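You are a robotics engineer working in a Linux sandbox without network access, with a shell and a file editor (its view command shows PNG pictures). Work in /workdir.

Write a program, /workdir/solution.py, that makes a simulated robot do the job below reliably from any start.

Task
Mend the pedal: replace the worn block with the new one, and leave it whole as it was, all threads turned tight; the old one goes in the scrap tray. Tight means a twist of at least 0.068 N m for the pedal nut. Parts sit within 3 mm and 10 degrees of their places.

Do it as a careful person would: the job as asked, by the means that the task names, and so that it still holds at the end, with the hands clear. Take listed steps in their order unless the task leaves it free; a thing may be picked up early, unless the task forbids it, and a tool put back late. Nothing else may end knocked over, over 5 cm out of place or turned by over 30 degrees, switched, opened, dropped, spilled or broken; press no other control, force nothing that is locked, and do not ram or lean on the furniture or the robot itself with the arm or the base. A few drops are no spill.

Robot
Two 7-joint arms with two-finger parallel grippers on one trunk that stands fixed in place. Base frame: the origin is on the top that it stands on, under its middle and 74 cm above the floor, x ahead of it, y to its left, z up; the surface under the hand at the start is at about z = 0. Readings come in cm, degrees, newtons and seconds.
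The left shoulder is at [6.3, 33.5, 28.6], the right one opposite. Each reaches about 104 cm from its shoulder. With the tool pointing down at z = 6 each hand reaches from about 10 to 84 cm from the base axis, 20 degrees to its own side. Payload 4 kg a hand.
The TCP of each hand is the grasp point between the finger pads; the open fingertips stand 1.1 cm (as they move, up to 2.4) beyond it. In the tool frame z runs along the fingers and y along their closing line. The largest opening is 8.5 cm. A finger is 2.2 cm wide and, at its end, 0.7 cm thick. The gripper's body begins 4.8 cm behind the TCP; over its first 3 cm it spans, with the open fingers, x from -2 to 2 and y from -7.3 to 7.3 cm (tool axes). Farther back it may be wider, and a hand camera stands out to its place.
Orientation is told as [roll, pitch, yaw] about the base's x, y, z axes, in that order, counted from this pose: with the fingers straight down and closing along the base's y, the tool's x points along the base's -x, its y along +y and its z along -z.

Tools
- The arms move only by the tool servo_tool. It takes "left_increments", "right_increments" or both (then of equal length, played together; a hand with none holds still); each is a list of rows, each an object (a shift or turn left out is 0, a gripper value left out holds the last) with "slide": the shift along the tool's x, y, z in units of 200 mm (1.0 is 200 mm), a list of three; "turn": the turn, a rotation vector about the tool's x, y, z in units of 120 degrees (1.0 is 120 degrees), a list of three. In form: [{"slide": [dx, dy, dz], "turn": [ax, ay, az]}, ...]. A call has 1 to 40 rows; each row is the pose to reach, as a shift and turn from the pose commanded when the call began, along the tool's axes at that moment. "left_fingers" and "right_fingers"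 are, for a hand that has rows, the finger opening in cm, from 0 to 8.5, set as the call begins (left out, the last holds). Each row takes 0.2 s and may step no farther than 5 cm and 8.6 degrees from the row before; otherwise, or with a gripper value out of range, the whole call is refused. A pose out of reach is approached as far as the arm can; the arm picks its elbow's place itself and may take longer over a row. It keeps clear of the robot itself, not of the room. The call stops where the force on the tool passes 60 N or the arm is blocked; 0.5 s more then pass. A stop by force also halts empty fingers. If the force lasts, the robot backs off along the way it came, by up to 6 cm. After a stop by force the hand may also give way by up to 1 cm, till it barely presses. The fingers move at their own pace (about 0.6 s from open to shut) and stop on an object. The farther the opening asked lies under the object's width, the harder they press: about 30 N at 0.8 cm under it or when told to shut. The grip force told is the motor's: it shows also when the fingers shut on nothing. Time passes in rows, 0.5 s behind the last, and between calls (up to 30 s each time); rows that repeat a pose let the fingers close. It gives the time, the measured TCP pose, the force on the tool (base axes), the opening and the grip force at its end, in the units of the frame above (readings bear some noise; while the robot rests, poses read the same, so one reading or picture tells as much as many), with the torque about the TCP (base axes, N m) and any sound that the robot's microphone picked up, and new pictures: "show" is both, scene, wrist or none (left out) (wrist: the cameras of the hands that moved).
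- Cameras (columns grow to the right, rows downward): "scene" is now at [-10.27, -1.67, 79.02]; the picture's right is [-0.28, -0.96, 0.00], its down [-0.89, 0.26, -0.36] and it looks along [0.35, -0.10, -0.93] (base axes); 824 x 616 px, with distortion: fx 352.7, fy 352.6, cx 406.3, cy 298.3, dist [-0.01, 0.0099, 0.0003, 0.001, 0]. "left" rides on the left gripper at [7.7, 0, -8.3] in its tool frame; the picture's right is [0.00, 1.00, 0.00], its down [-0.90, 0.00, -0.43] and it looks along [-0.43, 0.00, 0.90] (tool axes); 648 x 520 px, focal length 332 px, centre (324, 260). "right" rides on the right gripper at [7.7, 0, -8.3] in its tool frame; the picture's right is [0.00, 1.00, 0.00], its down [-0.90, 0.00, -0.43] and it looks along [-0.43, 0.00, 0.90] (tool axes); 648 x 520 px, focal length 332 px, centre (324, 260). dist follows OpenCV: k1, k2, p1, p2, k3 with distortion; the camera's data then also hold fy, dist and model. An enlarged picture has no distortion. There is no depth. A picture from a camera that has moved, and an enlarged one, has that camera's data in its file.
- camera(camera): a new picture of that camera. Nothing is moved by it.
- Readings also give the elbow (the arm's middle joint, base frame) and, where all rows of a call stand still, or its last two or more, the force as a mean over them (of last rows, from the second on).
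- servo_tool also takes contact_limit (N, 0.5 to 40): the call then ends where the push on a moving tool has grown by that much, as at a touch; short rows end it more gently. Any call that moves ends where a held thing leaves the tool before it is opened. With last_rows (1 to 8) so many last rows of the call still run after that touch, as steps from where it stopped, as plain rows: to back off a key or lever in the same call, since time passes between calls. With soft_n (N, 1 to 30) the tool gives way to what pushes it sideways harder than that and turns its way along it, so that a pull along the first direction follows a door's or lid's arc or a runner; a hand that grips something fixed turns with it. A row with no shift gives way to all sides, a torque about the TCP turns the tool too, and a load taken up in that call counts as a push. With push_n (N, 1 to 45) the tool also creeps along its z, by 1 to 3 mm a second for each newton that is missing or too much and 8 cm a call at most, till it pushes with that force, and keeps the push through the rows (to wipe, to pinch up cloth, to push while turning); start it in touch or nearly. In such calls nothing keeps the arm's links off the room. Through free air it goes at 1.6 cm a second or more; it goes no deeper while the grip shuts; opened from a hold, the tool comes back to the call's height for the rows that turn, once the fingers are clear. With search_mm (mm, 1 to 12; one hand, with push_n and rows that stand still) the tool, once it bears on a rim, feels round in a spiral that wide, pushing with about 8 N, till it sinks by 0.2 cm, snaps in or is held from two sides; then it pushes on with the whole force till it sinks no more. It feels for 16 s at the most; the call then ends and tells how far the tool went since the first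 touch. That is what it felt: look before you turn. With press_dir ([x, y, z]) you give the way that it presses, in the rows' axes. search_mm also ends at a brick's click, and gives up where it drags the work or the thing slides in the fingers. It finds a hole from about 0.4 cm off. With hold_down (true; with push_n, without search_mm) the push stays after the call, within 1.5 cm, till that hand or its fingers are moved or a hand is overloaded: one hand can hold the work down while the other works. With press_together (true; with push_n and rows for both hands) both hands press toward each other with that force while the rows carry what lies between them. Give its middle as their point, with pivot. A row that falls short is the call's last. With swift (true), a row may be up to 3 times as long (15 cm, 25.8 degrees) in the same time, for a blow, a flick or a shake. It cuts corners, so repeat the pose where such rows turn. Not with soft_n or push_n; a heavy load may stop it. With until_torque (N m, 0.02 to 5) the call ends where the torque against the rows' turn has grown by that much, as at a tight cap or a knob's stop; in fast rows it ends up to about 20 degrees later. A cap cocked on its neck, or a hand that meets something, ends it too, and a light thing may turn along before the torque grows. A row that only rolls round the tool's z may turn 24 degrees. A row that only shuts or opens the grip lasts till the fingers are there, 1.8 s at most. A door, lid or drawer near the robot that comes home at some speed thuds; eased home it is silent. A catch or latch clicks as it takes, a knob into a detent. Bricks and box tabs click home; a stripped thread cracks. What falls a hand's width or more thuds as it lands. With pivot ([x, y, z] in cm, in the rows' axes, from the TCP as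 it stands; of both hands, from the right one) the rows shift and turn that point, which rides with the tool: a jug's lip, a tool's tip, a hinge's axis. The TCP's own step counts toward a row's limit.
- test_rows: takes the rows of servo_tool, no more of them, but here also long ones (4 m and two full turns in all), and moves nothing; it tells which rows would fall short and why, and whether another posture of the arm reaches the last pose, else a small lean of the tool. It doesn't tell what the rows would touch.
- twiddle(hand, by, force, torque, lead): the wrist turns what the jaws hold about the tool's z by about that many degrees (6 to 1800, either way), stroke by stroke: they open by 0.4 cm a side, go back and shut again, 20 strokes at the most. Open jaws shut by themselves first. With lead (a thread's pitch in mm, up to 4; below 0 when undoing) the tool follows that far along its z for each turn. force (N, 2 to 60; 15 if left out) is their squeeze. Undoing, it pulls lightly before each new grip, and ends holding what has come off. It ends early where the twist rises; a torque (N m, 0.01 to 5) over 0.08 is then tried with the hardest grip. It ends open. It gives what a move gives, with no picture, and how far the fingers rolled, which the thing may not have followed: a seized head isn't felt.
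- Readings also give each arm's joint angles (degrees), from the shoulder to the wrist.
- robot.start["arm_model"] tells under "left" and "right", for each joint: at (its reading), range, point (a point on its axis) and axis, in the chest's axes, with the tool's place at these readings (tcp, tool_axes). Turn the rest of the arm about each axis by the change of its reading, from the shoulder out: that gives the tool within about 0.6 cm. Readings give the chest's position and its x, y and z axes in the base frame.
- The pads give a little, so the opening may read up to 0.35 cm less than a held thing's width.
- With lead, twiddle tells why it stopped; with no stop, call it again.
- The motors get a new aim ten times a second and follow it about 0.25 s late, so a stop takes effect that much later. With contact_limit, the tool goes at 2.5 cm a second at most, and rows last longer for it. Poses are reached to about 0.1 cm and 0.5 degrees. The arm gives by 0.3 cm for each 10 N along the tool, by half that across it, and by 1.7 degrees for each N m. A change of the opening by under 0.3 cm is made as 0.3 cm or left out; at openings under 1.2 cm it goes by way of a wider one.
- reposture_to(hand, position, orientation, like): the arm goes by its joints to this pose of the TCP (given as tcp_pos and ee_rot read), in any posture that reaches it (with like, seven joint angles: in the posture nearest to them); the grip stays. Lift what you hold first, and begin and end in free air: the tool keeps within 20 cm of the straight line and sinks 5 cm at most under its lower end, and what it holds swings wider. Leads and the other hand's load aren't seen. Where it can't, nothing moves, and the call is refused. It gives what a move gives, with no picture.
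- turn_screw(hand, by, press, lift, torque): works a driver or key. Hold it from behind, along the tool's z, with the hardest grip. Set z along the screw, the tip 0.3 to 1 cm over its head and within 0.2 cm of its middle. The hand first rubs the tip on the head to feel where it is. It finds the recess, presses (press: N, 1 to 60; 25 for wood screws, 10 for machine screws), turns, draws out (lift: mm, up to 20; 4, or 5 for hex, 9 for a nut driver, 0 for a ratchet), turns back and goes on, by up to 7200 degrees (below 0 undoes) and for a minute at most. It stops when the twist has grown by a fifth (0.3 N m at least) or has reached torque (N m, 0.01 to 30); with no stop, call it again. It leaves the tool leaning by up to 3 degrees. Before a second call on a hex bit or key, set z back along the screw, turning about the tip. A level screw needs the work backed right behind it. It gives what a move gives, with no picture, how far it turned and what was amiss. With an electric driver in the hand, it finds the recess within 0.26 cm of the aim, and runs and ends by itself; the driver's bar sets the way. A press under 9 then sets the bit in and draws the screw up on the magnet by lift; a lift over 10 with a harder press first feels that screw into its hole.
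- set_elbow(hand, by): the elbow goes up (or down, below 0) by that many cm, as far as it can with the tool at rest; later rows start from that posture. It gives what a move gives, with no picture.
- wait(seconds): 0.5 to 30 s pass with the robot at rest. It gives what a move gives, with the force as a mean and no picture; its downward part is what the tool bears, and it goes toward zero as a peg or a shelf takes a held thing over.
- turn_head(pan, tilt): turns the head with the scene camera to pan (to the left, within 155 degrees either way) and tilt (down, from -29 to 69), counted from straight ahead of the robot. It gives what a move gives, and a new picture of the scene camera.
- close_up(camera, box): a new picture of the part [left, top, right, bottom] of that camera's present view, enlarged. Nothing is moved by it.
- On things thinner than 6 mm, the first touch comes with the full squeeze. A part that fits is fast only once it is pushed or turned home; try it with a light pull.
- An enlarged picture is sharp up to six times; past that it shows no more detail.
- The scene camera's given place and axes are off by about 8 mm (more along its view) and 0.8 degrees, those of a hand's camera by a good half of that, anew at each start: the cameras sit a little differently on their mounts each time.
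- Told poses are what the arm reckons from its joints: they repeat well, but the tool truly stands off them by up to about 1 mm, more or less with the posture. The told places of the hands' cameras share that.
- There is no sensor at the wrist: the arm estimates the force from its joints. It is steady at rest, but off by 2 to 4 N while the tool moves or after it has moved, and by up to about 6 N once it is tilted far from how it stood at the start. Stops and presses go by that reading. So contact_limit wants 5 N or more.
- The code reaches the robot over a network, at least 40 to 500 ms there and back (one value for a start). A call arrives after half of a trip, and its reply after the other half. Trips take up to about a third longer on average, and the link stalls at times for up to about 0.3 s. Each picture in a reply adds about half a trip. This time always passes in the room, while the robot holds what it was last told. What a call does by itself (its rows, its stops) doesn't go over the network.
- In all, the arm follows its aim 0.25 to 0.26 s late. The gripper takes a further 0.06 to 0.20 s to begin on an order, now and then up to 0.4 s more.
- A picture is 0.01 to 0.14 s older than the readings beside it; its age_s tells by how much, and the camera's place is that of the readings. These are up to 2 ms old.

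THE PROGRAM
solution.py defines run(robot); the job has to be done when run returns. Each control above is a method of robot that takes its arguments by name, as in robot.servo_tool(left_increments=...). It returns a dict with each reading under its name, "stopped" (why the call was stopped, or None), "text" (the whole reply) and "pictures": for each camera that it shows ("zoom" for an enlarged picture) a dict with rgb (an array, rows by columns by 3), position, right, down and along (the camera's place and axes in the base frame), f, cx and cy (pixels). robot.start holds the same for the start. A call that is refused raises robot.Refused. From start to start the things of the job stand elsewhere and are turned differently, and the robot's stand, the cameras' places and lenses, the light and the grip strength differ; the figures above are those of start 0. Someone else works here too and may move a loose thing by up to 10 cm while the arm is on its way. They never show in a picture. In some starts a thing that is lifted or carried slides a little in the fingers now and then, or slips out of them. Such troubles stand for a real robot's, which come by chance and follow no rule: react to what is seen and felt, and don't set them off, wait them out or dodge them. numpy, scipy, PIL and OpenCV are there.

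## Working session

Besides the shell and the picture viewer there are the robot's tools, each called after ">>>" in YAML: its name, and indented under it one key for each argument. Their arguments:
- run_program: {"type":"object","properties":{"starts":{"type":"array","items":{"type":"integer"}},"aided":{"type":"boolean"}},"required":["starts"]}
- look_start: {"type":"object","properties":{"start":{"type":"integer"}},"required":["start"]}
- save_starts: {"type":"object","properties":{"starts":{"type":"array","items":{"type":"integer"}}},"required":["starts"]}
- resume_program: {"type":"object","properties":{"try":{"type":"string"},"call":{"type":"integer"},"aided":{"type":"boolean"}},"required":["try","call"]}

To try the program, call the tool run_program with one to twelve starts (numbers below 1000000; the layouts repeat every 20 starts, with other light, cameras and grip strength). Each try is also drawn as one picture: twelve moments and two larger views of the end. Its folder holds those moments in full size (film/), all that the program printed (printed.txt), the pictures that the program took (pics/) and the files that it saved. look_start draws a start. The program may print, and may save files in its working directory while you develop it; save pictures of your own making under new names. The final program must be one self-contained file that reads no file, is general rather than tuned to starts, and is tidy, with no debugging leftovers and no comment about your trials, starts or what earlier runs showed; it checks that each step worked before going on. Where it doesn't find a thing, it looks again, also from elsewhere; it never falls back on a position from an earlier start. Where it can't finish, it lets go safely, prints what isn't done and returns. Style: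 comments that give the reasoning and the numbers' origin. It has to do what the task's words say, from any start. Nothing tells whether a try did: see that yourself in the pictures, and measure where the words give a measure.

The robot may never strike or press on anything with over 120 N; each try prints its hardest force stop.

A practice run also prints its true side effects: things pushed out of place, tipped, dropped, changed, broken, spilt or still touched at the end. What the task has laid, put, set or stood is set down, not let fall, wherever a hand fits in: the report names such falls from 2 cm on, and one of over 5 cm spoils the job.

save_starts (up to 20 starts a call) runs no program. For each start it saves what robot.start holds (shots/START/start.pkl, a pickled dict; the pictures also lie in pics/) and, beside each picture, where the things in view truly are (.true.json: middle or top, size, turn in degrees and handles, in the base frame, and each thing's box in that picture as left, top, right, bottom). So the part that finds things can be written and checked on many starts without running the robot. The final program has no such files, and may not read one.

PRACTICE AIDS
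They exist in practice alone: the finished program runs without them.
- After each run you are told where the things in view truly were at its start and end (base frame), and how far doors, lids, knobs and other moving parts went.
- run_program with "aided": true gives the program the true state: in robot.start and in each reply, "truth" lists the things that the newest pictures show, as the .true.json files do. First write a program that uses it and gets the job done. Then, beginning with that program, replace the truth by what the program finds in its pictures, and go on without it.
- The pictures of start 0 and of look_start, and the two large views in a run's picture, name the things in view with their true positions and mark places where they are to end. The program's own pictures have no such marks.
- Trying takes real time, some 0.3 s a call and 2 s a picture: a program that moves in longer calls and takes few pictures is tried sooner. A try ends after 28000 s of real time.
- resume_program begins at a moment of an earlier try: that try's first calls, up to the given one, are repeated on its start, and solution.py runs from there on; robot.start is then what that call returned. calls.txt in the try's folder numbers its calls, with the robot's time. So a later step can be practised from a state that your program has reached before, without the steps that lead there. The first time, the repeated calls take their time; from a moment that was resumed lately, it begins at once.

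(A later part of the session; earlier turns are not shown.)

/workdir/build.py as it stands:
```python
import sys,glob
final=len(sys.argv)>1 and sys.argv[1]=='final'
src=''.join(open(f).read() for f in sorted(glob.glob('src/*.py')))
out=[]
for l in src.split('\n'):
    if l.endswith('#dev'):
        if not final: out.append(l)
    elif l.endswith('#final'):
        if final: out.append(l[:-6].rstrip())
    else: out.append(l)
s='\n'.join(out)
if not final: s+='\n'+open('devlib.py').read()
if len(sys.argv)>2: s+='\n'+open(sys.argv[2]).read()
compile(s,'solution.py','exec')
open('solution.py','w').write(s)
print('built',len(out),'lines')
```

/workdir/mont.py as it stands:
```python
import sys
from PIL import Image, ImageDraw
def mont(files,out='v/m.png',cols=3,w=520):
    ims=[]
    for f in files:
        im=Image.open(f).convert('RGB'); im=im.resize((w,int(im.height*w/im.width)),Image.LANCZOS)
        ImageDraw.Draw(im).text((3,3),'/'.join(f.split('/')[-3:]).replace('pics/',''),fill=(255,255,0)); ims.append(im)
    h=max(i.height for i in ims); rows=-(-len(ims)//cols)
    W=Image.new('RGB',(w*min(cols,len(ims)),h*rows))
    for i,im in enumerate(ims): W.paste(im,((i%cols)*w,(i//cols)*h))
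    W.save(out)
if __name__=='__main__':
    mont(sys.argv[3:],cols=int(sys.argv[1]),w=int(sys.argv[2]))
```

```bash
cd /workdir && sed -n 401,900p src/d_job.py
```

```text
        kind, T, options = KINDS[name], self.lying[name], []
        points = self.obstacles(name)
        if ground_under(kind, T)[2] > self.pedal[2, 3] + PLATE_SEAT - 1:      # on top of the pedal
            points = self.leaflet
        for yaw, tilt in product(range(-330, 90, 30), (0, -15, 15, -30, 30)):
            state, squared = grasp(kind, T, yaw, tilt)
            if in_reach(state) and not any(np.allclose(state, option[1]) for option in options):
                room = clearance(state, opening_for(kind), points)
                standing = tipping(kind, T) == 0 or kind is WORN
                rights = on_end(squared) or turn('z', state[3])[:, 0] @ squared[:3, 2] < 0
                merit = (min(room, 1.2) + 0.2 * min(room, 3) - abs(state[3] - middle_yaw(state)) / 500
                         - (abs(tilt) / 20 if standing else 0.7 * (not rights or tilt != TILTS[0]))
                         - sum(np.abs(state - other)[3:].max() < 10 for other in tried))
                if room > 0.2:
                    options.append((merit, state, room))
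        for _, state, room in sorted(options, key=lambda option: -option[0]):
            over = state + (0, 0, self.over(kind, T, state), 0, 0)
            if self.hand.can_follow(self.route(over) + [state]):
                print('   grasp', name, np.round(state, 1), 'room %.1f' % room)  #dev
                return state
        raise Failed(f'there is no room to grasp the {name}')

    def over(self, kind, T, state):
        """The rise from a grasp that brings the fingertips 1.5 cm over the part."""
        return put(T, kind.body)[:, 2].max() + 1.5 + self.hang(state) - state[2]

    def close_on(self, name, T):
        """Shuts the fingers on a part at T; tells whether they hold it."""
        kind, hand = KINDS[name], self.hand
        hand.grip(max(kind.width - 1.2, 0))
        DEV.say('closed on ' + name)  #dev
        if not -0.35 < hand.width - kind.width < 0.25:
            return False
        self.held, self.in_hand = name, np.linalg.inv(hand.pose) @ T
        self.in_hand[1, 3] = 0                  # the jaws have centred it
        self.lying.pop(name, None)
        self.seated.discard(name)
        return True

    def release(self):
        kind, self.held = KINDS[self.held], None
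        self.hand.grip(NUT_OPENING if kind is NUT else kind.width + 1)

    def try_grasp(self, name, state):
        """Goes for a loose part; tells whether it is in the hand and lifted."""
        kind, hand = KINDS[name], self.hand
        # Someone may move it meanwhile, so look on arriving and again just over it.
        for farther in (7, 0):
            goal = state + (0, 0, self.over(kind, self.lying[name], state), 0, 0)
            while farther > 0 and wrist_distance(goal + (0, 0, farther, 0, 0)) > 72.5:
                farther -= 1
            goal[2] += farther
            if hand.width > 8 or np.abs(hand.state - goal)[[0, 1, 3, 4]].max() > 3:
                self.travel(goal, fingers=opening_for(kind))
            else:
                hand.move(goal, fingers=opening_for(kind))
            if not self.see(name):
                return False
            state, T = grasp(kind, self.lying[name], *state[3:])
        ground = ground_under(kind, T)[2]
        hand.move(state + (0, 0, self.over(kind, T, state) - 0.8, 0, 0))
        if kind.height > 5 and on_end(T):
            blocked = hand.feel(state[2], pace=0.5, over=state)
        else:
            # What lies low is taken at a known height over the ground, which the fingertips feel.
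            touching = ground + self.hang(state)
            blocked = (hand.feel(touching + 0.7, pace=0.5, over=state) or not hand.feel(touching - 1.5, over=state))
            error = hand.place[2] - touching
            DEV.say('touched ground, error %.2f' % error)  #dev
            T[2, 3] += error
            state[2] += error
            if not blocked and state[2] - hand.place[2] > 0.3:
                hand.move(state)
        if not blocked and self.close_on(name, T):
            hand.rise(2.5, pace=1)
            return True
        hand.grip(opening_for(kind))
        hand.rise(3, pace=1)
        return False

    def pick_up(self, name):
        """Takes a part from wherever it is: from where it lies, else from its seat."""
        tried = []
        for _ in range(6):
            if name in self.seated or not (name in self.lying or self.search(name)):
                if self.take_off(name):
                    return
                self.seated.discard(name)
            else:
                tried.append(self.best_grasp(name, tried))
                if self.try_grasp(name, tried[-1]):
                    return
        raise Failed(f'the {name} could not be picked up')

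    def state_for(self, place, yaw, tilt):
        """The state in which the held part stands on a place, or the fingers do if they reach lower."""
        state = np.array([0, 0, 0, yaw, tilt], float)
        state[:3] = place - ground_under(KINDS[self.held], tool_pose(state) @ self.in_hand)
        state[2] = max(state[2], place[2] + self.hang(state))
        return state

    def putting_tilt(self):
        """The tilt that stands the held part up, or tips it on to its side if it is upside down.
        A part that was gripped the wrong way round for that is put down as it lay."""
        tilt = self.upright_tilt()
        for way in (0, 90, -90, 180):
            if TILTS[0] - 10 < tilt - way < TILTS[1] + 10 and (way or KINDS[self.held] is not WORN or tilt < 40):
                return np.clip(tilt - way, *TILTS)
        return 0

    def best_spot(self, name, state_at, marks):
        """Near the pedal, well away from the tall new block, with bare wood under part and fingers."""
        kind, opening = KINDS[name], opening_for(KINDS[name])
        tree = cKDTree(np.vstack([marks] + [outline_of(body) for body in self.loose_bodies()]))
        points = self.obstacles()
        places = self.pedal[:3, 3] + box(np.arange(-11, 9), np.arange(-34, 35), [0])
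        places = places[(tree.query(places[:, :2])[0] > kind.width / 2 + 0.4)
                        & (np.linalg.norm(places[:, :2] - LEFT_SHOULDER[:2], axis=1) > 18)]
        cost = np.linalg.norm(places - self.pedal[:3, 3], axis=1)
        if 'new block' in self.lying:
            cost += np.maximum(12 - np.linalg.norm(places - self.lying['new block'][:3, 3], axis=1), 0)
        options = []
        for yaw in range(-300, 90, 30):
            state, part = state_at(np.zeros(3), yaw)
            fingers = put(tool_pose(state), box((-1.1, 1.1), (-opening / 2 - 1, opening / 2 + 1), [tip(opening)]))
            bare = tree.query(places[:, None, :2] + np.vstack([outline_of(part), outline_of(fingers)]))[0].min(1)
            options += [(cost[k] + 10 * max(1.2 - bare[k], 0) + abs(yaw - middle_yaw(places[k])) / 50, k, yaw)
                        for k in np.flatnonzero(bare > 0.4)]
        for need in (2, 1):
            for _, k, yaw in sorted(options):
                state = state_at(places[k], yaw)[0]
                if (in_reach(state) and clearance(state, opening, points) > need
                        and self.hand.can_follow(self.route(state))):
                    print('   spot for', name, np.round(state, 1), 'need', need)  #dev
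                    return places[k], yaw
        raise Failed(f'there is no place to put the {name}')

    def choose_spot(self):
        """A place for the held part; as long as the plate is on the pedal, room is kept for it."""
        def plate_at(place, yaw):
            state, T = grasp(PLATE, resting(PLATE, place, yaw), yaw, 0)
            return state, put(T, PLATE_BODY)

        def held_at(place, yaw):
            state = self.state_for(place, yaw, self.putting_tilt())
            return state, put(tool_pose(state) @ self.in_hand, KINDS[self.held].body)

        marks = self.marks
        if 'end plate' in self.seated and 'worn block' in self.seated:
            kept = resting(PLATE, *self.best_spot('end plate', plate_at, marks))
            marks = np.vstack([marks, put(kept, box(np.arange(-5, 5.1, 0.5), np.arange(-3.5, 3.6, 0.5), [0]))[:, :2]])
        return self.best_spot(self.held, held_at, marks)

    def set_down(self, place, yaw):
        """Puts the held part down by feel and looks how it lies; tells whether the way was free."""
        name, hand = self.held, self.hand
        self.travel(self.state_for(place, yaw, self.putting_tilt()) + (0, 0, 3.5, 0, 0))
        self.see_held()
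        state = self.state_for(place, yaw, self.putting_tilt())
        hand.move(state + (0, 0, 2.5, 0, 0))
        if hand.feel(state[2] + 1, pace=0.5, over=state) or not hand.feel(state[2] - 1.6, over=state):
            hand.rise(2)
            return False
        DEV.say('set down ' + name)  #dev
        kind, T = KINDS[name], hand.pose @ self.in_hand
        ground = np.append(ground_under(kind, T)[:2], min(place[2], hand.place[2] - self.hang(hand.state)))
        self.release()
        self.lying[name] = resting(kind, ground, yaw, tipping(kind, T))
        hand.rise(self.over(kind, T, hand.state) + 1, pace=1)
        self.see(name)
        return True

    def put_aside(self):
        for _ in range(3):
            if self.set_down(*self.choose_spot()):
                return
            self.survey()
        raise Failed(f'the {self.held} could not be put down')

    # ------------------------------------------------------------------------------- on the pedal

    def work_yaw(self):
        """The jaws close across the pedal, where there is room for the fingers."""
        return nearest(heading(self.pedal[:3, 0]) - 90, middle_yaw(self.pedal[:3, 3]), 180)

    def hover(self, y, opening=None, yaw=None):
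        """Brings the hand and its load over a place on the pedal, and looks where that is now."""
        for _ in range(4):
            state = np.array([*self.on_pedal(y, PEDAL_TOP + 1.5), self.work_yaw() if yaw is None else yaw, 0])
            state[2] += max(self.hang(state), tip(0))
            self.travel(state, opening)
            if self.see_pedal():
                return
        raise Failed('the pedal does not stay put')

    def take_off(self, name):
        """Takes a part off its seat; tells whether there was one."""
        kind, hand, (y, foot) = KINDS[name], self.hand, self.seats[name]
        if kind is NUT:
            return self.unscrew(name)
        for _ in range(2):
            self.hover(y, kind.width + 1.2)
            T = resting(kind, self.on_pedal(y, foot), self.work_yaw())
            # The fingertips reach past the thin plate, beside the axle's collar.
            state = grasp(kind, T, self.work_yaw(), 0)[0] - (0, 0, 0.3 * (kind is PLATE), 0, 0)
            hand.move(np.array([*state[:2], hand.place[2] - 0.6, *state[3:]]))
            if not hand.feel(state[2], pace=0.5, limit=8, over=state) and self.close_on(name, T):
                hand.rise(ROD_TOP - foot + 1.5, pace=0.6 if kind.height > 5 else 0.25)
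                DEV.say('lifted ' + name, name.split()[-1], 'body')  #dev
                return True
            hand.grip(kind.width + 1.2)
        return False

    def on_nut(self, y, foot, yaw):
        """The state for gripping the nut at y whose foot is that high: tips just over its foot."""
        return np.array([*self.on_pedal(y, foot + 0.08 + tip(1)), yaw, 0])

    def roll_back(self, state):
        """Lets go of a nut, rolls back, and mends the hand's place if it has crept."""
        hand = self.hand
        rise = state[2] - hand.place[2]
        hand.roll(state[3] - hand.yaw, rise if abs(rise) > 0.1 else 0, NUT_OPENING)
        if np.linalg.norm(hand.place - state[:3]) > 0.12 or abs(hand.yaw - state[3]) > 3:
            DEV.say('   back, off %s' % np.round(hand.state - state, 2))  #dev
            hand.move(state + (0, 0, 0.4, 0, 0))
            hand.move(state)

    def nut_is_free(self):
        """A lift of 0.2 cm pulls with 7 N at a nut that holds; the pedal would tip at 10 N."""
        hand = self.hand
        z, force = hand.place[2], hand.force[2]
        hand.play([((0, 0, -0.2), (0, 0, 0))] * 3)
        print('      pull dz %.2f dF %.1f' % (hand.place[2] - z, hand.force[2] - force))  #dev
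        if hand.place[2] - z > 0.1 and not hand.feel(hand.place[2] + 0.6):
            return True
        hand.play([((0, 0, 0.2), (0, 0, 0))])
        return False

    def unscrew(self, name):
        """Tells whether there was a nut; if so, it ends in the hand."""
        hand, y = self.hand, self.seats[name][0]
        self.hover(y, NUT_OPENING)
        # Any yaw will do: the jaws slide round till they meet the flats.
        state = self.on_nut(y, PLATE_TOP, nearest(heading(self.pedal[:3, 0]), middle_yaw(hand.place) - STROKE / 2, 60))
        hand.move(np.array([*state[:2], hand.place[2], *state[3:]]))
        hand.move(state + (0, 0, 1.8, 0, 0))
        if hand.feel(state[2], pace=0.4, limit=8, over=state):
            return False
        for stroke in range(1, 21):
            hand.roll(STROKE, LEAD, fingers=0)
            if not 0.85 < hand.width < 1.25:
                hand.grip(NUT_OPENING)
                return False
            # The rod stands 0.7 over the plate: the first four turns cannot free a nut that was home.
            if stroke * LEAD > 0.4 or name not in self.seated:
                self.in_hand = np.linalg.inv(hand.pose) @ resting(
                    NUT, self.on_pedal(y, min(PLATE_TOP + stroke * LEAD, ROD_TOP)), hand.yaw)
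                if self.nut_is_free():
                    DEV.say('   undone in %d' % stroke, 'nut')  #dev
                    self.held = name
                    self.seated.discard(name)
                    hand.rise(1.5, pace=0.5)
                    return True
            state[2] += LEAD * (stroke * LEAD < 0.65)
            self.roll_back(state)
        raise Failed(f'the {name} does not come off')

    def offer(self, yaw=None, shift=(0, 0)):
        """Holds the part just over its rod or axle, and gives the height at which the two would
        meet; or None, if the part has slid in the fingers."""
        hand, y = self.hand, self.seats[self.held][0]
        self.hover(y, yaw=yaw)
        if not self.see_held():
            return None
        if yaw is None:
            yaw = self.work_yaw() - np.degrees(np.arctan2(-self.in_hand[1, 0], -self.in_hand[0, 0]))
        aim = self.state_for(self.on_pedal(y, ROD_TOP) + (*shift, 0), yaw, self.upright_tilt())
        aim[2] = self.on_pedal(y, ROD_TOP)[2] + self.in_hand[2, 3]
        hand.move(aim + (0, 0, 1.0, 0, 0))
        hand.move(aim + (0, 0, 0.4, 0, 0))
        return aim[2]

    def slide_on(self):
        """Puts the held part on its seat and lets go; tells whether it went home."""
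        hand, name = self.hand, self.held
        top = self.offer()
        if top is None:
            return False
        home = top - ROD_TOP + self.seats[name][1]
        hand.feel(home - 0.5)
        DEV.say('lowered %s: over home %.2f' % (name, hand.place[2] - home), name.split()[-1], 'body')  #dev
        for _ in range(2):
            if hand.place[2] - home > 0.3:
                # The holes have little play, and rubber doesn't slide down a chamfer by itself.
                hand.play([((0, 0, 0), (0, 0, 0))] * 2, push_n=6, search_mm=4)
                DEV.say('searched %s: over home %.2f' % (name, hand.place[2] - home), name.split()[-1], 'body')  #dev
                hand.feel(home - 0.5)
        seated = abs(hand.place[2] - home) < 0.3
        if seated and KINDS[name] is CAP:
            hand.feel(home - 1.2, limit=18)             # it snaps in at 12 to 14 N
            seated = 'snap' in hand.reply['text']
        DEV.say('seated %s %s: over home %.2f' % (name, seated, hand.place[2] - home), name.split()[-1], 'body')  #dev
        if not seated:
            hand.rise(top + 1.5 - hand.place[2], pace=0.4)
            return False
        self.release()
        self.seated.add(name)
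        hand.rise(3, pace=1)
        return True

    def start_thread(self):
        """Turns the held nut on its rod under a light push; tells whether it has caught."""
        hand, first = self.hand, 270
        for shift in ((0, 0), (0.15, 0), (-0.15, 0), (0, 0.15), (0, -0.15)):
            top = self.offer(middle_yaw(self.pedal[:3, 3]) + first / 2, shift)
            if top is None:
                break
            hand.feel(top - 0.6)
            DEV.say('   offered nut, sunk %.2f' % (top - hand.place[2]), 'nut')  #dev
            hand.roll(-first, push_n=4, pivot=[float(v) for v in self.in_hand[:3, 3]])
            DEV.say('   started, sunk %.2f' % (top - hand.place[2]), 'nut')  #dev
            if not self.nut_is_free():
                return True
        return False

    def screw_on(self):
        """Screws the held nut down tight; tells whether it is.

        Once the nut stops, its flats prise the jaws apart.  At a squeeze of 20 N or more, on a
        lever of 0.58 cm (a flat's length), that takes at least 0.11 N m; 0.068 are asked for."""
        hand, name, y = self.hand, self.held, self.seats[self.held][0]
        if not self.start_thread():
            return False
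        self.held = None
        self.seated.add(name)
        for stroke in range(1, 21):
            self.roll_back(self.on_nut(y, PLATE_TOP + 0.05, nearest(hand.yaw, middle_yaw(hand.place) + STROKE / 2, 60)))
            # It takes 6.5 turns in all.  Near the end, short steps keep the jaws from jumping a corner.
            steps = 1 if stroke < 9 else 9
            for step in range(steps):
                hand.roll(-STROKE / steps, -LEAD / steps, fingers=None if step else 0.5)
                if not 0.85 < hand.width < 1.09:
                    break
            DEV.say('   tighten %d/%d twist %.2f grip %.0f' % (stroke, step, hand.twist, hand.reply['right_gripper_force']), 'nut', 'body')  #dev
            if not 0.85 < hand.width < 1.09:
                break
        tight = hand.width >= 1.09
        hand.grip(NUT_OPENING)
        hand.rise(2.5, pace=1)
        # A nut that has jammed on a crossed thread stands higher.
        if tight and abs(self.touch_top(y, PLATE_TOP + NUT.height)) < 0.2:
            return True
        self.seated.discard(name)
        self.unscrew(name)
        return False

    # ----------------------------------------------------------------------------------- in order

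    def persist(self, step, name):
        """Repeats a step that tells whether it worked; a part that slips away is looked for."""
        for _ in range(10):
            try:
                if step(name):
                    return
            except Dropped:
                DEV.say('DROPPED ' + name)  #dev
                self.held = None
                self.seated.discard(name)
                self.hand.rest()
        raise Failed(f'the {name} cannot be got to its place')

    def in_tray(self, name):
        inside = put(np.linalg.inv(self.lying['tray']) @ self.lying[name], KINDS[name].body)
        return np.all(abs(inside[:, :2]) < (5.7, 5.3)) and inside[:, 2].min() < 1

    def strip(self, name):
        self.survey()
        self.pick_up(name)
        self.put_aside()
        return True

    def scrap(self, name):
        self.survey()
        if name not in self.seated and self.search(name) and self.in_tray(name):
            return True
        self.pick_up(name)
        for _ in range(3):
            self.travel(self.state_for(self.lying['tray'][:3, 3] + (0, 0, 10), self.work_yaw(), self.putting_tilt()))
            if self.see('tray'):
                tray = self.lying['tray']
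                yaw = nearest(heading(tray[:3, 0]), self.work_yaw(), 90)
                if self.set_down(np.append(tray[:2, 3], self.pedal[2, 3] + TRAY_FLOOR), yaw):
                    return name in self.lying and self.in_tray(name)
            self.survey()
        raise Failed(f'the {name} could not be put in the tray')

    def refit(self, name):
        if not self.held:
            self.pick_up(name)
        if self.see_held() and (self.screw_on() if KINDS[name] is NUT else self.slide_on()):
            return True
        # Whatever was amiss, a fresh grip from the board is the cure.
        if self.held:
            self.put_aside()
        return False

    def do(self):
        self.spot_pedal()
        self.park_left_hand()
        if not any(self.calibrate() for _ in range(3)):
            raise Failed('the pedal could not be measured')
        for name in ('cap', 'first nut', 'second nut', 'end plate'):
            self.persist(self.strip, name)
        self.persist(self.scrap, 'worn block')
        for name in ('new block', 'end plate', 'first nut', 'second nut', 'cap'):
            self.persist(self.refit, name)
        self.overview()


def run(robot):
    job = Job(robot)
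    try:
        job.do()
        print('The pedal is mended.')
        DEV.end()  #dev
    except Failed as failure:
        print(f'Not done: {failure}.')
        DEV.fail()  #dev
```

```bash
cd /workdir && python3 build.py
```

```text
built 1391 lines
```

>>> run_program:
  starts: [1,3]
  aided: true

```text
start 1: the program ran to its end; ended at 522 s after 238 calls; force stops 0; side effects: none; picture: runs/024_start1/film.png
truly, at the start (base frame, cm): rubber block middle [23.5, 16.3, 9.4], turned -90.0 degrees; new block middle [23.5, 21.4, 4.7], turned 31.0 degrees; end plate middle [23.5, 13.0, 13.3], turned -90.0 degrees; pedal nut middle [23.5, 16.3, 14.0], turned -90.0 degrees; pedal nut middle [23.5, 9.7, 14.0], turned -90.0 degrees; pedal cap middle [23.5, 13.0, 14.2], turned -90.0 degrees; worn block middle [23.5, 9.7, 9.4], turned -90.0 degrees; ped scrap top [23.0, -3.5, 1.3], turned -90.0 degrees; pedal leaflet middle [48.8, 11.6, 13.3], turned -98.0 degrees; scrap tray middle [23.0, -3.5, 2.3], turned -90.0 degrees; pedal body middle [23.5, 13.0, 7.5], turned -90.0 degrees; pedal board middle [23.0, 13.0, 0.8], turned -90.0 degrees
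truly, at the end (base frame, cm): rubber block middle [23.6, 16.2, 9.4], turned -90.0 degrees; new block middle [23.6, 9.7, 9.4], turned 0.0 degrees; end plate middle [23.6, 12.9, 13.4], turned -90.0 degrees; pedal nut middle [27.6, -15.1, 0.6], turned 90.0 degrees; pedal nut middle [24.5, -15.8, 0.5], turned 26.0 degrees; pedal cap middle [29.5, 25.1, 1.6], turned 0.0 degrees; worn block middle [23.0, -2.6, 5.1], turned -90.0 degrees; ped scrap top [23.0, -3.5, 1.3], turned -90.0 degrees; pedal body middle [23.6, 12.9, 7.5], turned -90.0 degrees; pedal leaflet middle [48.8, 11.6, 13.3], turned -98.0 degrees; pedal board middle [23.0, 13.0, 0.8], turned -90.0 degrees; scrap tray middle [23.0, -3.5, 2.3], turned -90.0 degrees
 41.2 tilt 0.8
      fit#79 NUT q 0.96 seen 1.00 at [ 24.68 -16.01   1.12] yaw 22.1 tilt 89.8
      truth pedal nut [27.6, -15.1, 0.6] y90 t0 | pedal nut [24.5, -15.8, 0.5] y26 t90
Not done: there is no room to grasp the first nut.
~~~~~~~~~~~~^^^^^^^^^^^^^^^^^^
  File "solution.py", line 1325, in persist
    if step(name):
       ~~~~^^^^^^
  File "solution.py", line 1361, in refit
    self.pick_up(name)
    ~~~~~~~~~~~~^^^^^^
  File "solution.py", line 1052, in pick_up
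    tried.append(self.best_grasp(name, tried))
                 ~~~~~~~~~~~~~~~^^^^^^^^^^^^^
  File "solution.py", line 983, in best_grasp
    raise Failed(f'there is no room to grasp the {name}')
<run_path>.Failed: there is no room to grasp the first nut

rubber block [23.6, 16.2, 9.4] y-90 t0 | new block [23.6, 9.7, 9.4] y0 t0 | end plate [23.6, 12.9, 13.4] y-90 t0 | pedal nut [27.6, -15.1, 0.6] y90 t0 | pedal nut [24.5, -15.8, 0.5] y26 t90 | pedal cap [29.5, 25.1, 1.6] y0 t0 | worn block [23.0, -2.6, 5.1] y-90 t0
                                                                                                                                                                                                                                                                                                                                                                                                                                                                                                                                                                                                                                                                                                                                                                                                                                                                                                                                                                                                                                                                                                                                                                                                                                                                                                                                                                                                                                                                                                                                                            .

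start 3: the program ran to its end; ended at 805 s after 400 calls; force stops 0; side effects: none; picture: runs/024_start3/film.png
truly, at the start (base frame, cm): rubber block middle [23.5, 11.3, 9.4], turned -90.0 degrees; new block middle [21.2, 27.8, 4.7], turned -34.0 degrees; end plate middle [23.5, 8.0, 13.3], turned -90.0 degrees; pedal nut middle [23.5, 11.3, 14.0], turned -90.0 degrees; pedal nut middle [23.5, 4.7, 14.0], turned -90.0 degrees; pedal cap middle [23.5, 8.0, 14.2], turned -90.0 degrees; worn block middle [23.5, 4.7, 9.4], turned -90.0 degrees; ped scrap top [23.0, -8.5, 1.3], turned -90.0 degrees; pedal leaflet middle [48.8, 5.2, 13.3], turned -91.0 degrees; scrap tray middle [23.0, -8.5, 2.3], turned -90.0 degrees; pedal body middle [23.5, 8.0, 7.5], turned -90.0 degrees
truly, at the end (base frame, cm): rubber block middle [22.7, 10.8, 9.4], turned -85.0 degrees; new block middle [23.4, 4.2, 9.4], turned 1.0 degrees; end plate middle [23.1, 7.5, 13.3], turned 96.0 degrees; pedal nut middle [22.8, 10.8, 14.0], turned -107.0 degrees; pedal nut middle [23.4, 4.2, 14.0], turned 152.0 degrees; pedal cap middle [23.1, 7.5, 14.2], turned -85.0 degrees; worn block middle [23.1, -7.4, 5.1], turned -90.0 degrees; ped scrap top [23.0, -8.5, 1.3], turned -90.0 degrees; pedal body middle [23.1, 7.5, 7.5], turned -85.0 degrees; pedal leaflet middle [48.8, 5.2, 13.3], turned -91.0 degrees; pedal board middle [23.0, 8.0, 0.8], turned -90.0 degrees; scrap tray middle [23.0, -8.5, 2.3], turned -90.0 degrees
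0)
      fit#104 PEDAL q 1.00 seen 0.82 at [23.09  7.39  0.89] yaw 5.4 tilt 0.0
      pedal truth pedal body [23.1, 7.5, 7.5] y-85 t0
      fit#105 CAP q 0.98 seen 0.77 at [23.11  7.33 16.29] yaw -84.2 tilt 0.5
      fit#106 CAP q 0.89 seen 0.75 at [23.12  7.25 16.36] yaw -84.1 tilt 13.0
      in hand before [-0.05 -0.01  2.86] rot [0.  0.2 0.1] 
      in hand firm [-0.02  0.02  2.86] rot [ 0.   0.3 -0.4] 
      in hand loose [-0.1   0.03  2.79] rot [  0.1 -13.1  -0.4] 
      truth pedal cap foot~[0.05 0.02 2.75] t0 (hand tilt 0)
[ 796.5] lowered cap: over home 0.07: p [23.1   7.47 16.41] yaw -84.0 tilt -0.4 w 2.60 F [-0.4 -0.3  3.5] el [20.01, -17.98, 65.31]  pedal cap [23.1, 7.5, 14.3] y-85 t0 | pedal body [23.1, 7.5, 7.5] y-85 t0
   HEARD ['heard: snap']
[ 799.2] seated cap True: over home -0.07: p [23.05  7.43 16.27] yaw -83.9 tilt -0.3 w 2.60 F [0.6 0.  0.7] el [19.83, -17.92, 65.42]  pedal cap [23.1, 7.5, 14.2] y-85 t0 | pedal body [23.1, 7.5, 7.5] y-85 t0
The pedal is mended.
                                                                                                                                                                                                                                                                                                                                                                                                                                                                                                                                                                                                                                                                                                                                                                                                                                                                                                                                                                                                                                                                                                                                                                                                                                                                                                                                                                                                                                                          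                                                                                                  .
```

```bash
cd /workdir && grep -v '^      fit#\|in hand\|pull dz' runs/024_start1/printed.txt | cut -c1-230 | head -150
```

```text
   left parked [25.98 60.31 50.02] [-0.6, 8.1, 66.6, 66.3, -8.0, 110.2, -115.7] [12.49, 34.0, 70.2]
   cal [ 0.11 -0.13  0.    0.    0.    0.15 -0.39 -0.28  0.86 -0.04  0.45 -0.18] misses [0.37 0.88] cast [-0.01 -0.02]
   paler -1.5019023
[  33.1] touched top, error 0.04: p [23.49 13.   17.34] yaw -90.1 tilt 0.1 w 0.00 F [-3.7 -1.8 -0.9] el [12.49, -11.71, 64.31]  
      truth rubber block [23.5, 16.3, 9.4] y-90 t0 | new block [23.5, 21.4, 4.7] y31 t0 | worn block [23.5, 9.7, 9.4] y-90 t0
      truth scrap tray [23.0, -3.5, 2.3] y-90 t0
      pedal truth pedal body [23.5, 13.0, 7.5] y-90 t0
[  47.4] closed on cap: p [23.53 12.93 16.44] yaw -90.1 tilt -0.2 w 2.59 F [-1.4 -1.9  1. ] el [12.8, -11.4, 64.01]  
   HEARD ['heard: pop']
[  49.9] lifted cap: p [23.62 12.9  18.63] yaw -90.1 tilt -0.2 w 2.59 F [-1.9 -1.7 -1.4] el [12.62, -12.31, 64.61]  pedal cap [23.6, 13.0, 16.4] y-90 t0 | pedal body [23.5, 13.0, 7.5] y-90 t0
   spot for end plate [  25.6   31.9    3.2 -150.     0. ] need 2
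   spot for cap [29.6 24.9  3.8  0.  -0.2] need 2
      truth pedal cap foot~[ 0.13 -0.    2.96] t0 (hand tilt 0)
[  62.4] set down cap: p [29.99 25.08  3.91] yaw 0.4 tilt 10.4 w 2.59 F [ 1.2 -1.8 -1.5] el [27.2, -2.1, 47.71]  
      truth pedal cap [29.5, 25.1, 1.6] y0 t0
      truth rubber block [23.5, 16.3, 9.4] y-90 t0 | new block [23.5, 21.4, 4.7] y31 t0 | worn block [23.5, 9.7, 9.4] y-90 t0
      truth scrap tray [23.0, -3.5, 2.3] y-90 t0
      pedal truth pedal body [23.5, 13.0, 7.5] y-90 t0
[ 193.0]    back, off [ 0.06  0.09  0.05 -0.   -0.2 ]: p [23.58  9.72 16.69] yaw -180.1 tilt -0.2 w 1.75 F [-1.2 -1.5 -1.3] el [9.99, -12.49, 65.1]  
[ 202.4]    undone in 13: p [23.56  9.7  17.51] yaw -0.5 tilt 0.0 w 1.01 F [-0.6 -0.9 -2. ] el [26.31, -18.32, 62.4]  pedal nut [23.5, 16.3, 14.0] y-90 t0 | pedal nut [23.5, 9.7, 15.5] y89 t1
   spot for end plate [  25.5   31.9    3.2 -150.     0. ] need 2
   spot for first nut [ 23.6 -13.1   3.4 -90.   -0. ] need 2
      truth pedal nut foot~[0.06 0.01 2.55] t1 (hand tilt -0)
[ 215.3] set down first nut: p [ 23.51 -12.69   3.81] yaw -89.8 tilt -6.5 w 1.01 F [-1.   0.5 -0.4] el [22.8, -18.9, 64.5]  
      truth pedal nut [23.5, 16.3, 14.0] y-90 t0 | pedal nut [24.5, -15.8, 0.5] y26 t90
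      truth rubber block [23.5, 16.3, 9.4] y-90 t0 | new block [23.5, 21.4, 4.7] y31 t0 | worn block [23.5, 9.7, 9.4] y-90 t0
      truth scrap tray [23.0, -3.5, 2.3] y-90 t0
      pedal truth pedal body [23.5, 13.0, 7.5] y-90 t0
[ 304.4]    back, off [ 0.    0.1   0.09 -0.24  0.  ]: p [23.57 16.28 16.53] yaw -180.2 tilt 0.0 w 1.75 F [-1.6 -1.3 -1.1] el [10.9, -8.2, 62.2]  
[ 357.2]    undone in 13: p [23.54 16.18 17.48] yaw -0.0 tilt -0.1 w 1.01 F [ 0.  -0.5 -2.7] el [24.88, -12.78, 60.2]  pedal nut [23.5, 16.2, 15.5] y90 t0 | pedal nut [24.5, -15.8, 0.5] y26 t90
   spot for end plate [  25.6   31.9    3.2 -150.     0. ] need 2
   spot for second nut [ 27.6 -15.1   3.4   0.   -0. ] need 2
      truth pedal nut foot~[-0.07  0.07  2.58] t0 (hand tilt -0)
[ 372.3] set down second nut: p [ 27.62 -15.08   2.53] yaw -0.0 tilt -0.1 w 1.01 F [-0.1 -0.9 -2.9] el [27.19, -23.6, 63.7]  
      truth pedal nut [27.6, -15.1, 0.6] y90 t0 | pedal nut [24.5, -15.8, 0.5] y26 t90
      truth rubber block [23.5, 16.2, 9.4] y-90 t0 | new block [23.5, 21.4, 4.7] y31 t0 | worn block [23.6, 9.6, 9.4] y-90 t0
      truth scrap tray [23.0, -3.5, 2.3] y-90 t0
      pedal truth pedal body [23.6, 12.9, 7.5] y-90 t0
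[ 391.1] closed on end plate: p [23.59 12.87 15.18] yaw -90.0 tilt -0.1 w 3.41 F [-1.8  0.3  0.9] el [20.4, -13.4, 62.89]  
[ 393.9] lifted end plate: p [23.63 12.9  17.67] yaw -90.0 tilt -0.1 w 3.41 F [-2.6 -0.5 -3.1] el [19.9, -14.4, 63.7]  end plate [23.6, 13.0, 15.9] y-90 t2 | pedal body [23.6, 12.9, 7.5] y-90 t0
   spot for end plate [ 2.56e+01  3.19e+01  3.20e+00 -1.50e+02 -1.00e-01] need 2
      truth end plate foot~[ 0.04 -0.05  1.99] t2 (hand tilt -0)
[ 404.9] set down end plate: p [25.55 31.87  3.23] yaw -150.4 tilt -0.1 w 3.41 F [-2.6 -2.4  0.6] el [19.01, 3.3, 45.41]  
      truth end plate [25.6, 32.0, 1.1] y-150 t0
      truth rubber block [23.6, 16.2, 9.4] y-90 t0 | new block [23.5, 21.4, 4.7] y31 t0 | worn block [23.6, 9.6, 9.4] y-90 t0
      truth scrap tray [23.0, -3.5, 2.3] y-90 t0
      pedal truth pedal body [23.6, 12.9, 7.5] y-90 t0
[ 425.5] closed on worn block: p [23.59  9.6  13.51] yaw -90.1 tilt 0.0 w 2.33 F [-0.8 -1.   0.4] el [19.6, -14.69, 63.99]  
[ 429.6] lifted worn block: p [23.59  9.59 23.66] yaw -90.2 tilt 0.1 w 2.33 F [-0.7 -0.2 -1.9] el [17.3, -18.9, 66.6]  rubber block [23.6, 16.2, 9.4] y-90 t0 | new block [23.5, 21.4, 4.7] y31 t0 | worn block [23.6, 9.6, 19.5] y-90
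      truth scrap tray [23.0, -3.5, 2.3] y-90 t0
      truth worn block foot~[0.06 0.   7.87] t0 (hand tilt 0)
[ 442.3] set down worn block: p [23.03 -2.82  9.24] yaw -89.9 tilt 1.5 w 2.33 F [-1.7 -0.4  1. ] el [19.01, -20.29, 66.5]  
      truth rubber block [23.6, 16.2, 9.4] y-90 t0 | new block [23.5, 21.4, 4.7] y31 t0 | worn block [23.0, -2.6, 5.1] y-90 t0
   grasp new block [ 23.6  21.5   8.  -59.    0. ] room 0.9
      truth rubber block [23.6, 16.2, 9.4] y-90 t0 | new block [23.5, 21.4, 4.7] y31 t0 | worn block [23.0, -2.6, 5.1] y-90 t0
      truth rubber block [23.6, 16.2, 9.4] y-90 t0 | new block [23.5, 21.4, 4.7] y31 t0 | worn block [23.0, -2.6, 5.1] y-90 t0
[ 458.8] closed on new block: p [23.6  21.32  8.85] yaw -58.7 tilt 0.1 w 2.33 F [-0.1 -0.2  0.6] el [23.0, -5.69, 55.7]  
      truth new block foot~[ 0.1  -0.03  7.96] t0 (hand tilt -0)
      pedal truth pedal body [23.6, 12.9, 7.5] y-90 t0
      truth new block foot~[0.11 0.04 7.98] t0 (hand tilt -0)
[ 469.9] lowered new block: over home 8.31: p [23.62  9.7  21.96] yaw -89.6 tilt -0.1 w 2.33 F [ 0.  -2.  -0.5] el [17.99, -18.19, 66.11]  rubber block [23.6, 16.2, 9.4] y-90 t0 | new block [23.6, 9.7, 17.8] y0 t0 | worn block [23
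[ 479.3] searched new block: over home 0.34: p [23.6   9.57 13.99] yaw -89.6 tilt 0.3 w 2.33 F [-1.  -1.7  0.2] el [20.0, -15.18, 64.11]  rubber block [23.6, 16.2, 9.4] y-90 t0 | new block [23.6, 9.7, 9.8] y0 t1 | worn block [23.0
[ 481.6] seated new block True: over home -0.12: p [23.58  9.58 13.53] yaw -89.6 tilt 0.5 w 2.33 F [-0.6 -0.2  0.4] el [19.89, -15.09, 64.0]  rubber block [23.6, 16.2, 9.4] y-90 t0 | new block [23.6, 9.7, 9.4] y0 t0 | worn block [
   grasp end plate [  25.6   31.9    3.2 -150.4    0. ] room 2.1
      truth end plate [25.6, 32.0, 1.1] y-150 t0
      truth end plate [25.6, 32.0, 1.1] y-150 t0
[ 496.2] touched ground, error 0.03: p [25.57 31.91  2.99] yaw -150.2 tilt 0.1 w 5.04 F [-1.7 -1.7 -0.2] el [18.6, 3.51, 45.41]  
[ 497.7] closed on end plate: p [25.57 31.96  3.23] yaw -150.2 tilt 0.2 w 3.41 F [-2.  -1.2  0.8] el [18.6, 3.4, 45.5]  
      truth end plate foot~[-0.04 -0.02  2.32] t0 (hand tilt 0)
      pedal truth pedal body [23.6, 12.9, 7.5] y-90 t0
      truth end plate foot~[0.04 0.01 2.37] t0 (hand tilt 0)
[ 510.7] lowered end plate: over home -0.00: p [23.58 12.93 15.53] yaw -90.1 tilt -0.2 w 3.41 F [-1.1 -1.7  0.2] el [19.7, -13.29, 63.19]  end plate [23.6, 12.9, 13.4] y-90 t0 | pedal body [23.6, 12.9, 7.5] y-90 t0
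[ 510.7] seated end plate True: over home -0.00: p [23.58 12.93 15.53] yaw -90.1 tilt -0.2 w 3.41 F [-1.1 -1.7  0.2] el [19.7, -13.29, 63.19]  end plate [23.6, 12.9, 13.4] y-90 t0 | pedal body [23.6, 12.9, 7.5] y-90 t0
      truth pedal nut [27.6, -15.1, 0.6] y90 t0 | pedal nut [24.5, -15.8, 0.5] y26 t90
Not done: there is no room to grasp the first nut.
~~~~~~~~~~~~^^^^^^^^^^^^^^^^^^
  File "solution.py", line 1325, in persist
    if step(name):
       ~~~~^^^^^^
  File "solution.py", line 1361, in refit
    self.pick_up(name)
    ~~~~~~~~~~~~^^^^^^
  File "solution.py", line 1052, in pick_up
    tried.append(self.best_grasp(name, tried))
                 ~~~~~~~~~~~~~~~^^^^^^^^^^^^^
  File "solution.py", line 983, in best_grasp
    raise Failed(f'there is no room to grasp the {name}')
<run_path>.Failed: there is no room to grasp the first nut

rubber block [23.6, 16.2, 9.4] y-90 t0 | new block [23.6, 9.7, 9.4] y0 t0 | end plate [23.6, 12.9, 13.4] y-90 t0 | pedal nut [27.6, -15.1, 0.6] y90 t0 | pedal nut [24.5, -15.8, 0.5] y26 t90 | pedal cap [29.5, 25.1, 1.6] y0 t0 | wo
                                                                                                                                                                                                                                      
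```

View /workdir/runs/024_start1/film.png

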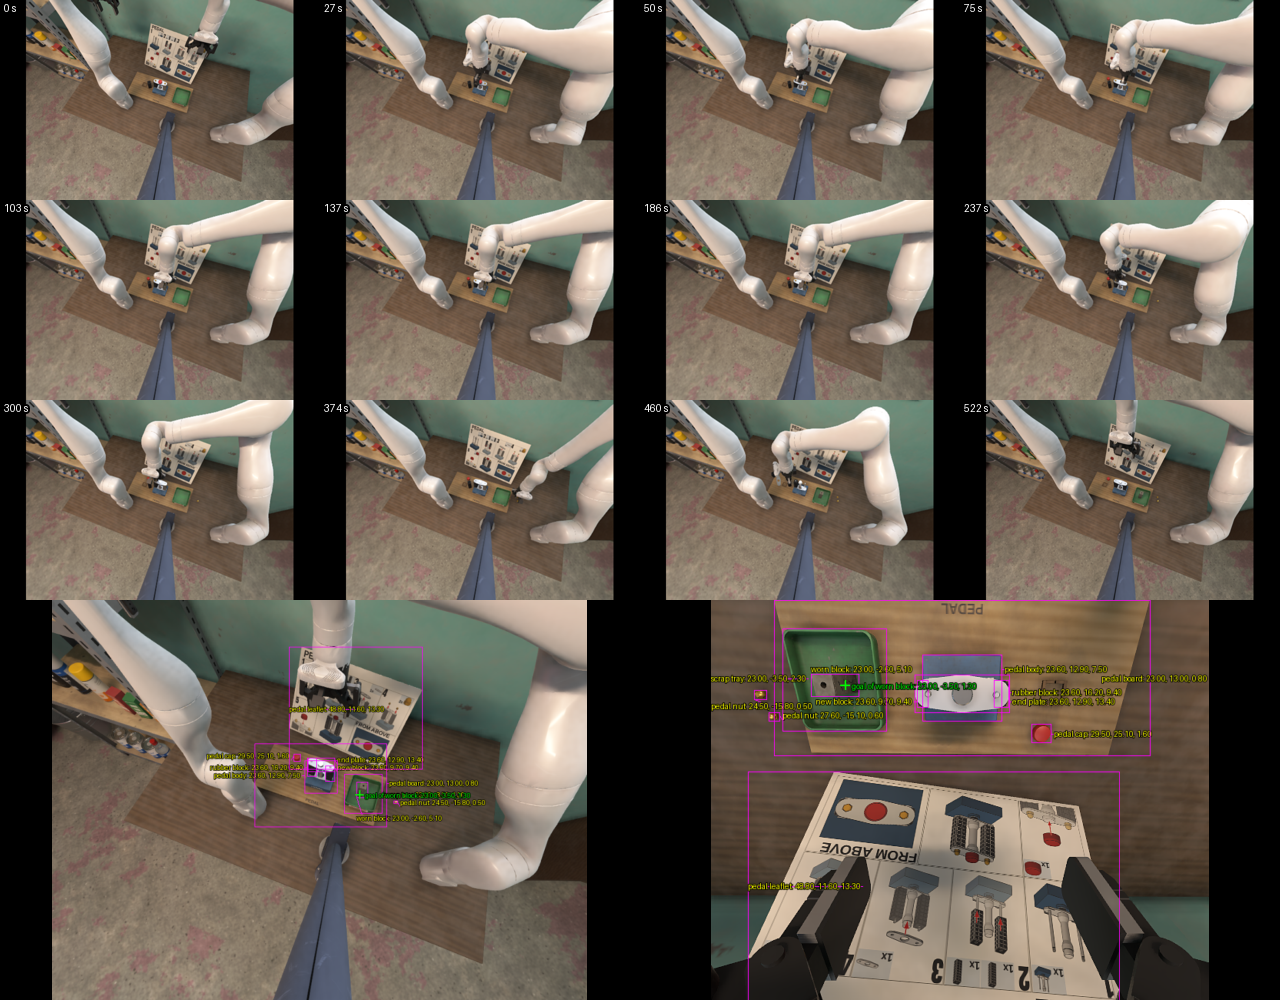

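```bash
cd /workdir && ls runs/024_start1 | head -20; ls runs/024_start1 | grep bare; grep -n 'spot for cap' -A14 runs/024_start1/printed.txt | cut -c1-200;  grep -n 'spot for first nut' -A14 runs/024_start1/printed.txt | cut -c1-200; awk '$0 ~ /^ *(9[0-9]|10[0-9]) /' runs/024_start1/calls.txt | cut -c1-200 | head -30; head -3 runs/024_start1/calls.txt
```

```text
bare1.png
bare2.png
bare3.png
bare4.png
bare5.png
calls.txt
f001_CAPPED_PEDAL.jpg
f002_CAPPED_PEDAL.jpg
f003_CAPPED_PEDAL.jpg
f004_CAPPED_PEDAL.jpg
f005_CAPPED_PEDAL.jpg
f006_CAPPED_PEDAL.jpg
f007_CAPPED_PEDAL.jpg
f008_CAPPED_PEDAL.jpg
f009_CAPPED_PEDAL.jpg
f010_CAPPED_PEDAL.jpg
f011_CAPPED_PEDAL.jpg
f012_kind.jpg
f013_CAPPED_PEDAL.jpg
f014_kind.jpg
bare1.png
bare2.png
bare3.png
bare4.png
bare5.png
36:   spot for cap [29.6 24.9  3.8  0.  -0.2] need 2
37-      fit#25 CAP q 0.91 seen 0.78 at [29.48 24.93  4.38] yaw 0.3 tilt 0.3
38-      fit#26 CAP q 0.91 seen 0.78 at [29.58 24.93  4.39] yaw 0.3 tilt 10.3
39-      in hand before [0.03 0.   2.9 ] rot [-0.   0.2 -0. ] 
40-      in hand firm [ 0.05 -0.08  2.98] rot [-0.   0.2 -0.5] 
41-      in hand loose [-0.06 -0.08  2.97] rot [  0.  -10.3  -0.5] SLIDSEEN
42-      truth pedal cap foot~[ 0.13 -0.    2.96] t0 (hand tilt 0)
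43-[  62.4] set down cap: p [29.99 25.08  3.91] yaw 0.4 tilt 10.4 w 2.59 F [ 1.2 -1.8 -1.5] el [27.2, -2.1, 47.71]  
44-      fit#27 CAP q 0.93 seen 1.00 at [29.6  25.04  0.86] yaw -1.4 tilt 0.5
45-      fit#28 CAP q 0.43 seen 1.00 at [29.02 25.15  1.68] yaw -2.2 tilt 94.0
46-      fit#29 CAP q 0.95 seen 1.00 at [29.59 25.04  1.86] yaw 179.0 tilt 179.4
47-      truth pedal cap [29.5, 25.1, 1.6] y0 t0
48-      fit#30 BLOCK q 0.90 seen 0.89 at [ 2.360e+01  2.149e+01 -1.000e-02] yaw 31.3 tilt 1.2
49-      fit#31 BLOCK q 0.22 seen 0.65 at [23.27 17.04  1.53] yaw -14.8 tilt 89.5
50-      truth rubber block [23.5, 16.3, 9.4] y-90 t0 | new block [23.5, 21.4, 4.7] y31 t0 | worn block [23.5, 9.7, 9.4] y-90 t0
63:   spot for first nut [ 23.6 -13.1   3.4 -90.   -0. ] need 2
64-      fit#34 NUT q 1.00 seen 0.56 at [ 23.59 -13.14   4.52] yaw -89.4 tilt 0.4
65-      fit#35 NUT q 1.00 seen 0.56 at [ 23.6  -13.23   4.35] yaw -89.4 tilt 6.2
66-      in hand before [ 0.03 -0.06  2.5 ] rot [-0.2  0.   0. ] 
67-      in hand firm [0.02 0.   2.47] rot [-0.1  0.  -0.5] 
68-      in hand loose [-0.06  0.01  2.64] rot [-0.2  6.6 -0.5] SLIDSEEN
69-      truth pedal nut foot~[0.06 0.01 2.55] t1 (hand tilt -0)
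70-[ 215.3] set down first nut: p [ 23.51 -12.69   3.81] yaw -89.8 tilt -6.5 w 1.01 F [-1.   0.5 -0.4] el [22.8, -18.9, 64.5]  
71-      fit#36 NUT q 0.15 seen 0.81 at [ 24.47 -14.98   1.02] yaw 37.4 tilt 0.4
72-      fit#37 NUT q 0.29 seen 0.71 at [ 24.48 -15.15   1.75] yaw -4.0 tilt 89.6
73-      truth pedal nut [23.5, 16.3, 14.0] y-90 t0 | pedal nut [24.5, -15.8, 0.5] y26 t90
74-      fit#38 BLOCK q 0.90 seen 0.90 at [23.6  21.43 -0.03] yaw 31.0 tilt 1.1
75-      fit#39 BLOCK q 0.20 seen 0.79 at [27.26 17.67  1.29] yaw -39.7 tilt 86.4
76-      truth rubber block [23.5, 16.3, 9.4] y-90 t0 | new block [23.5, 21.4, 4.7] y31 t0 | worn block [23.5, 9.7, 9.4] y-90 t0
77-      fit#40 TRAY q 0.95 seen 1.00 at [23.02 -3.15  1.85] yaw -0.2 tilt 2.3
90 205.0 s test_rows
91 209.6 s servo_tool
92 209.8 s close_up
93 211.2 s servo_tool
94 212.8 s servo_tool
95 215.3 s servo_tool
96 216.7 s servo_tool
97 218.4 s servo_tool
98 218.7 s close_up
99 224.4 s servo_tool
100 224.7 s camera
101 225.2 s close_up
102 226.0 s close_up
103 229.9 s servo_tool
104 230.2 s close_up
105 233.8 s servo_tool
106 235.0 s servo_tool
107 236.7 s servo_tool
108 241.0 s servo_tool
109 245.2 s servo_tool
1 2.9 s servo_tool
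2 5.0 s servo_tool
3 5.3 s camera
```

```bash
cd /workdir && python3 mont.py 3 640 runs/024_start1/bare1.png runs/024_start1/bare2.png runs/024_start1/bare3.png runs/024_start3/bare1.png runs/024_start3/bare2.png runs/024_start3/bare3.png
```

```text
(no output)
```

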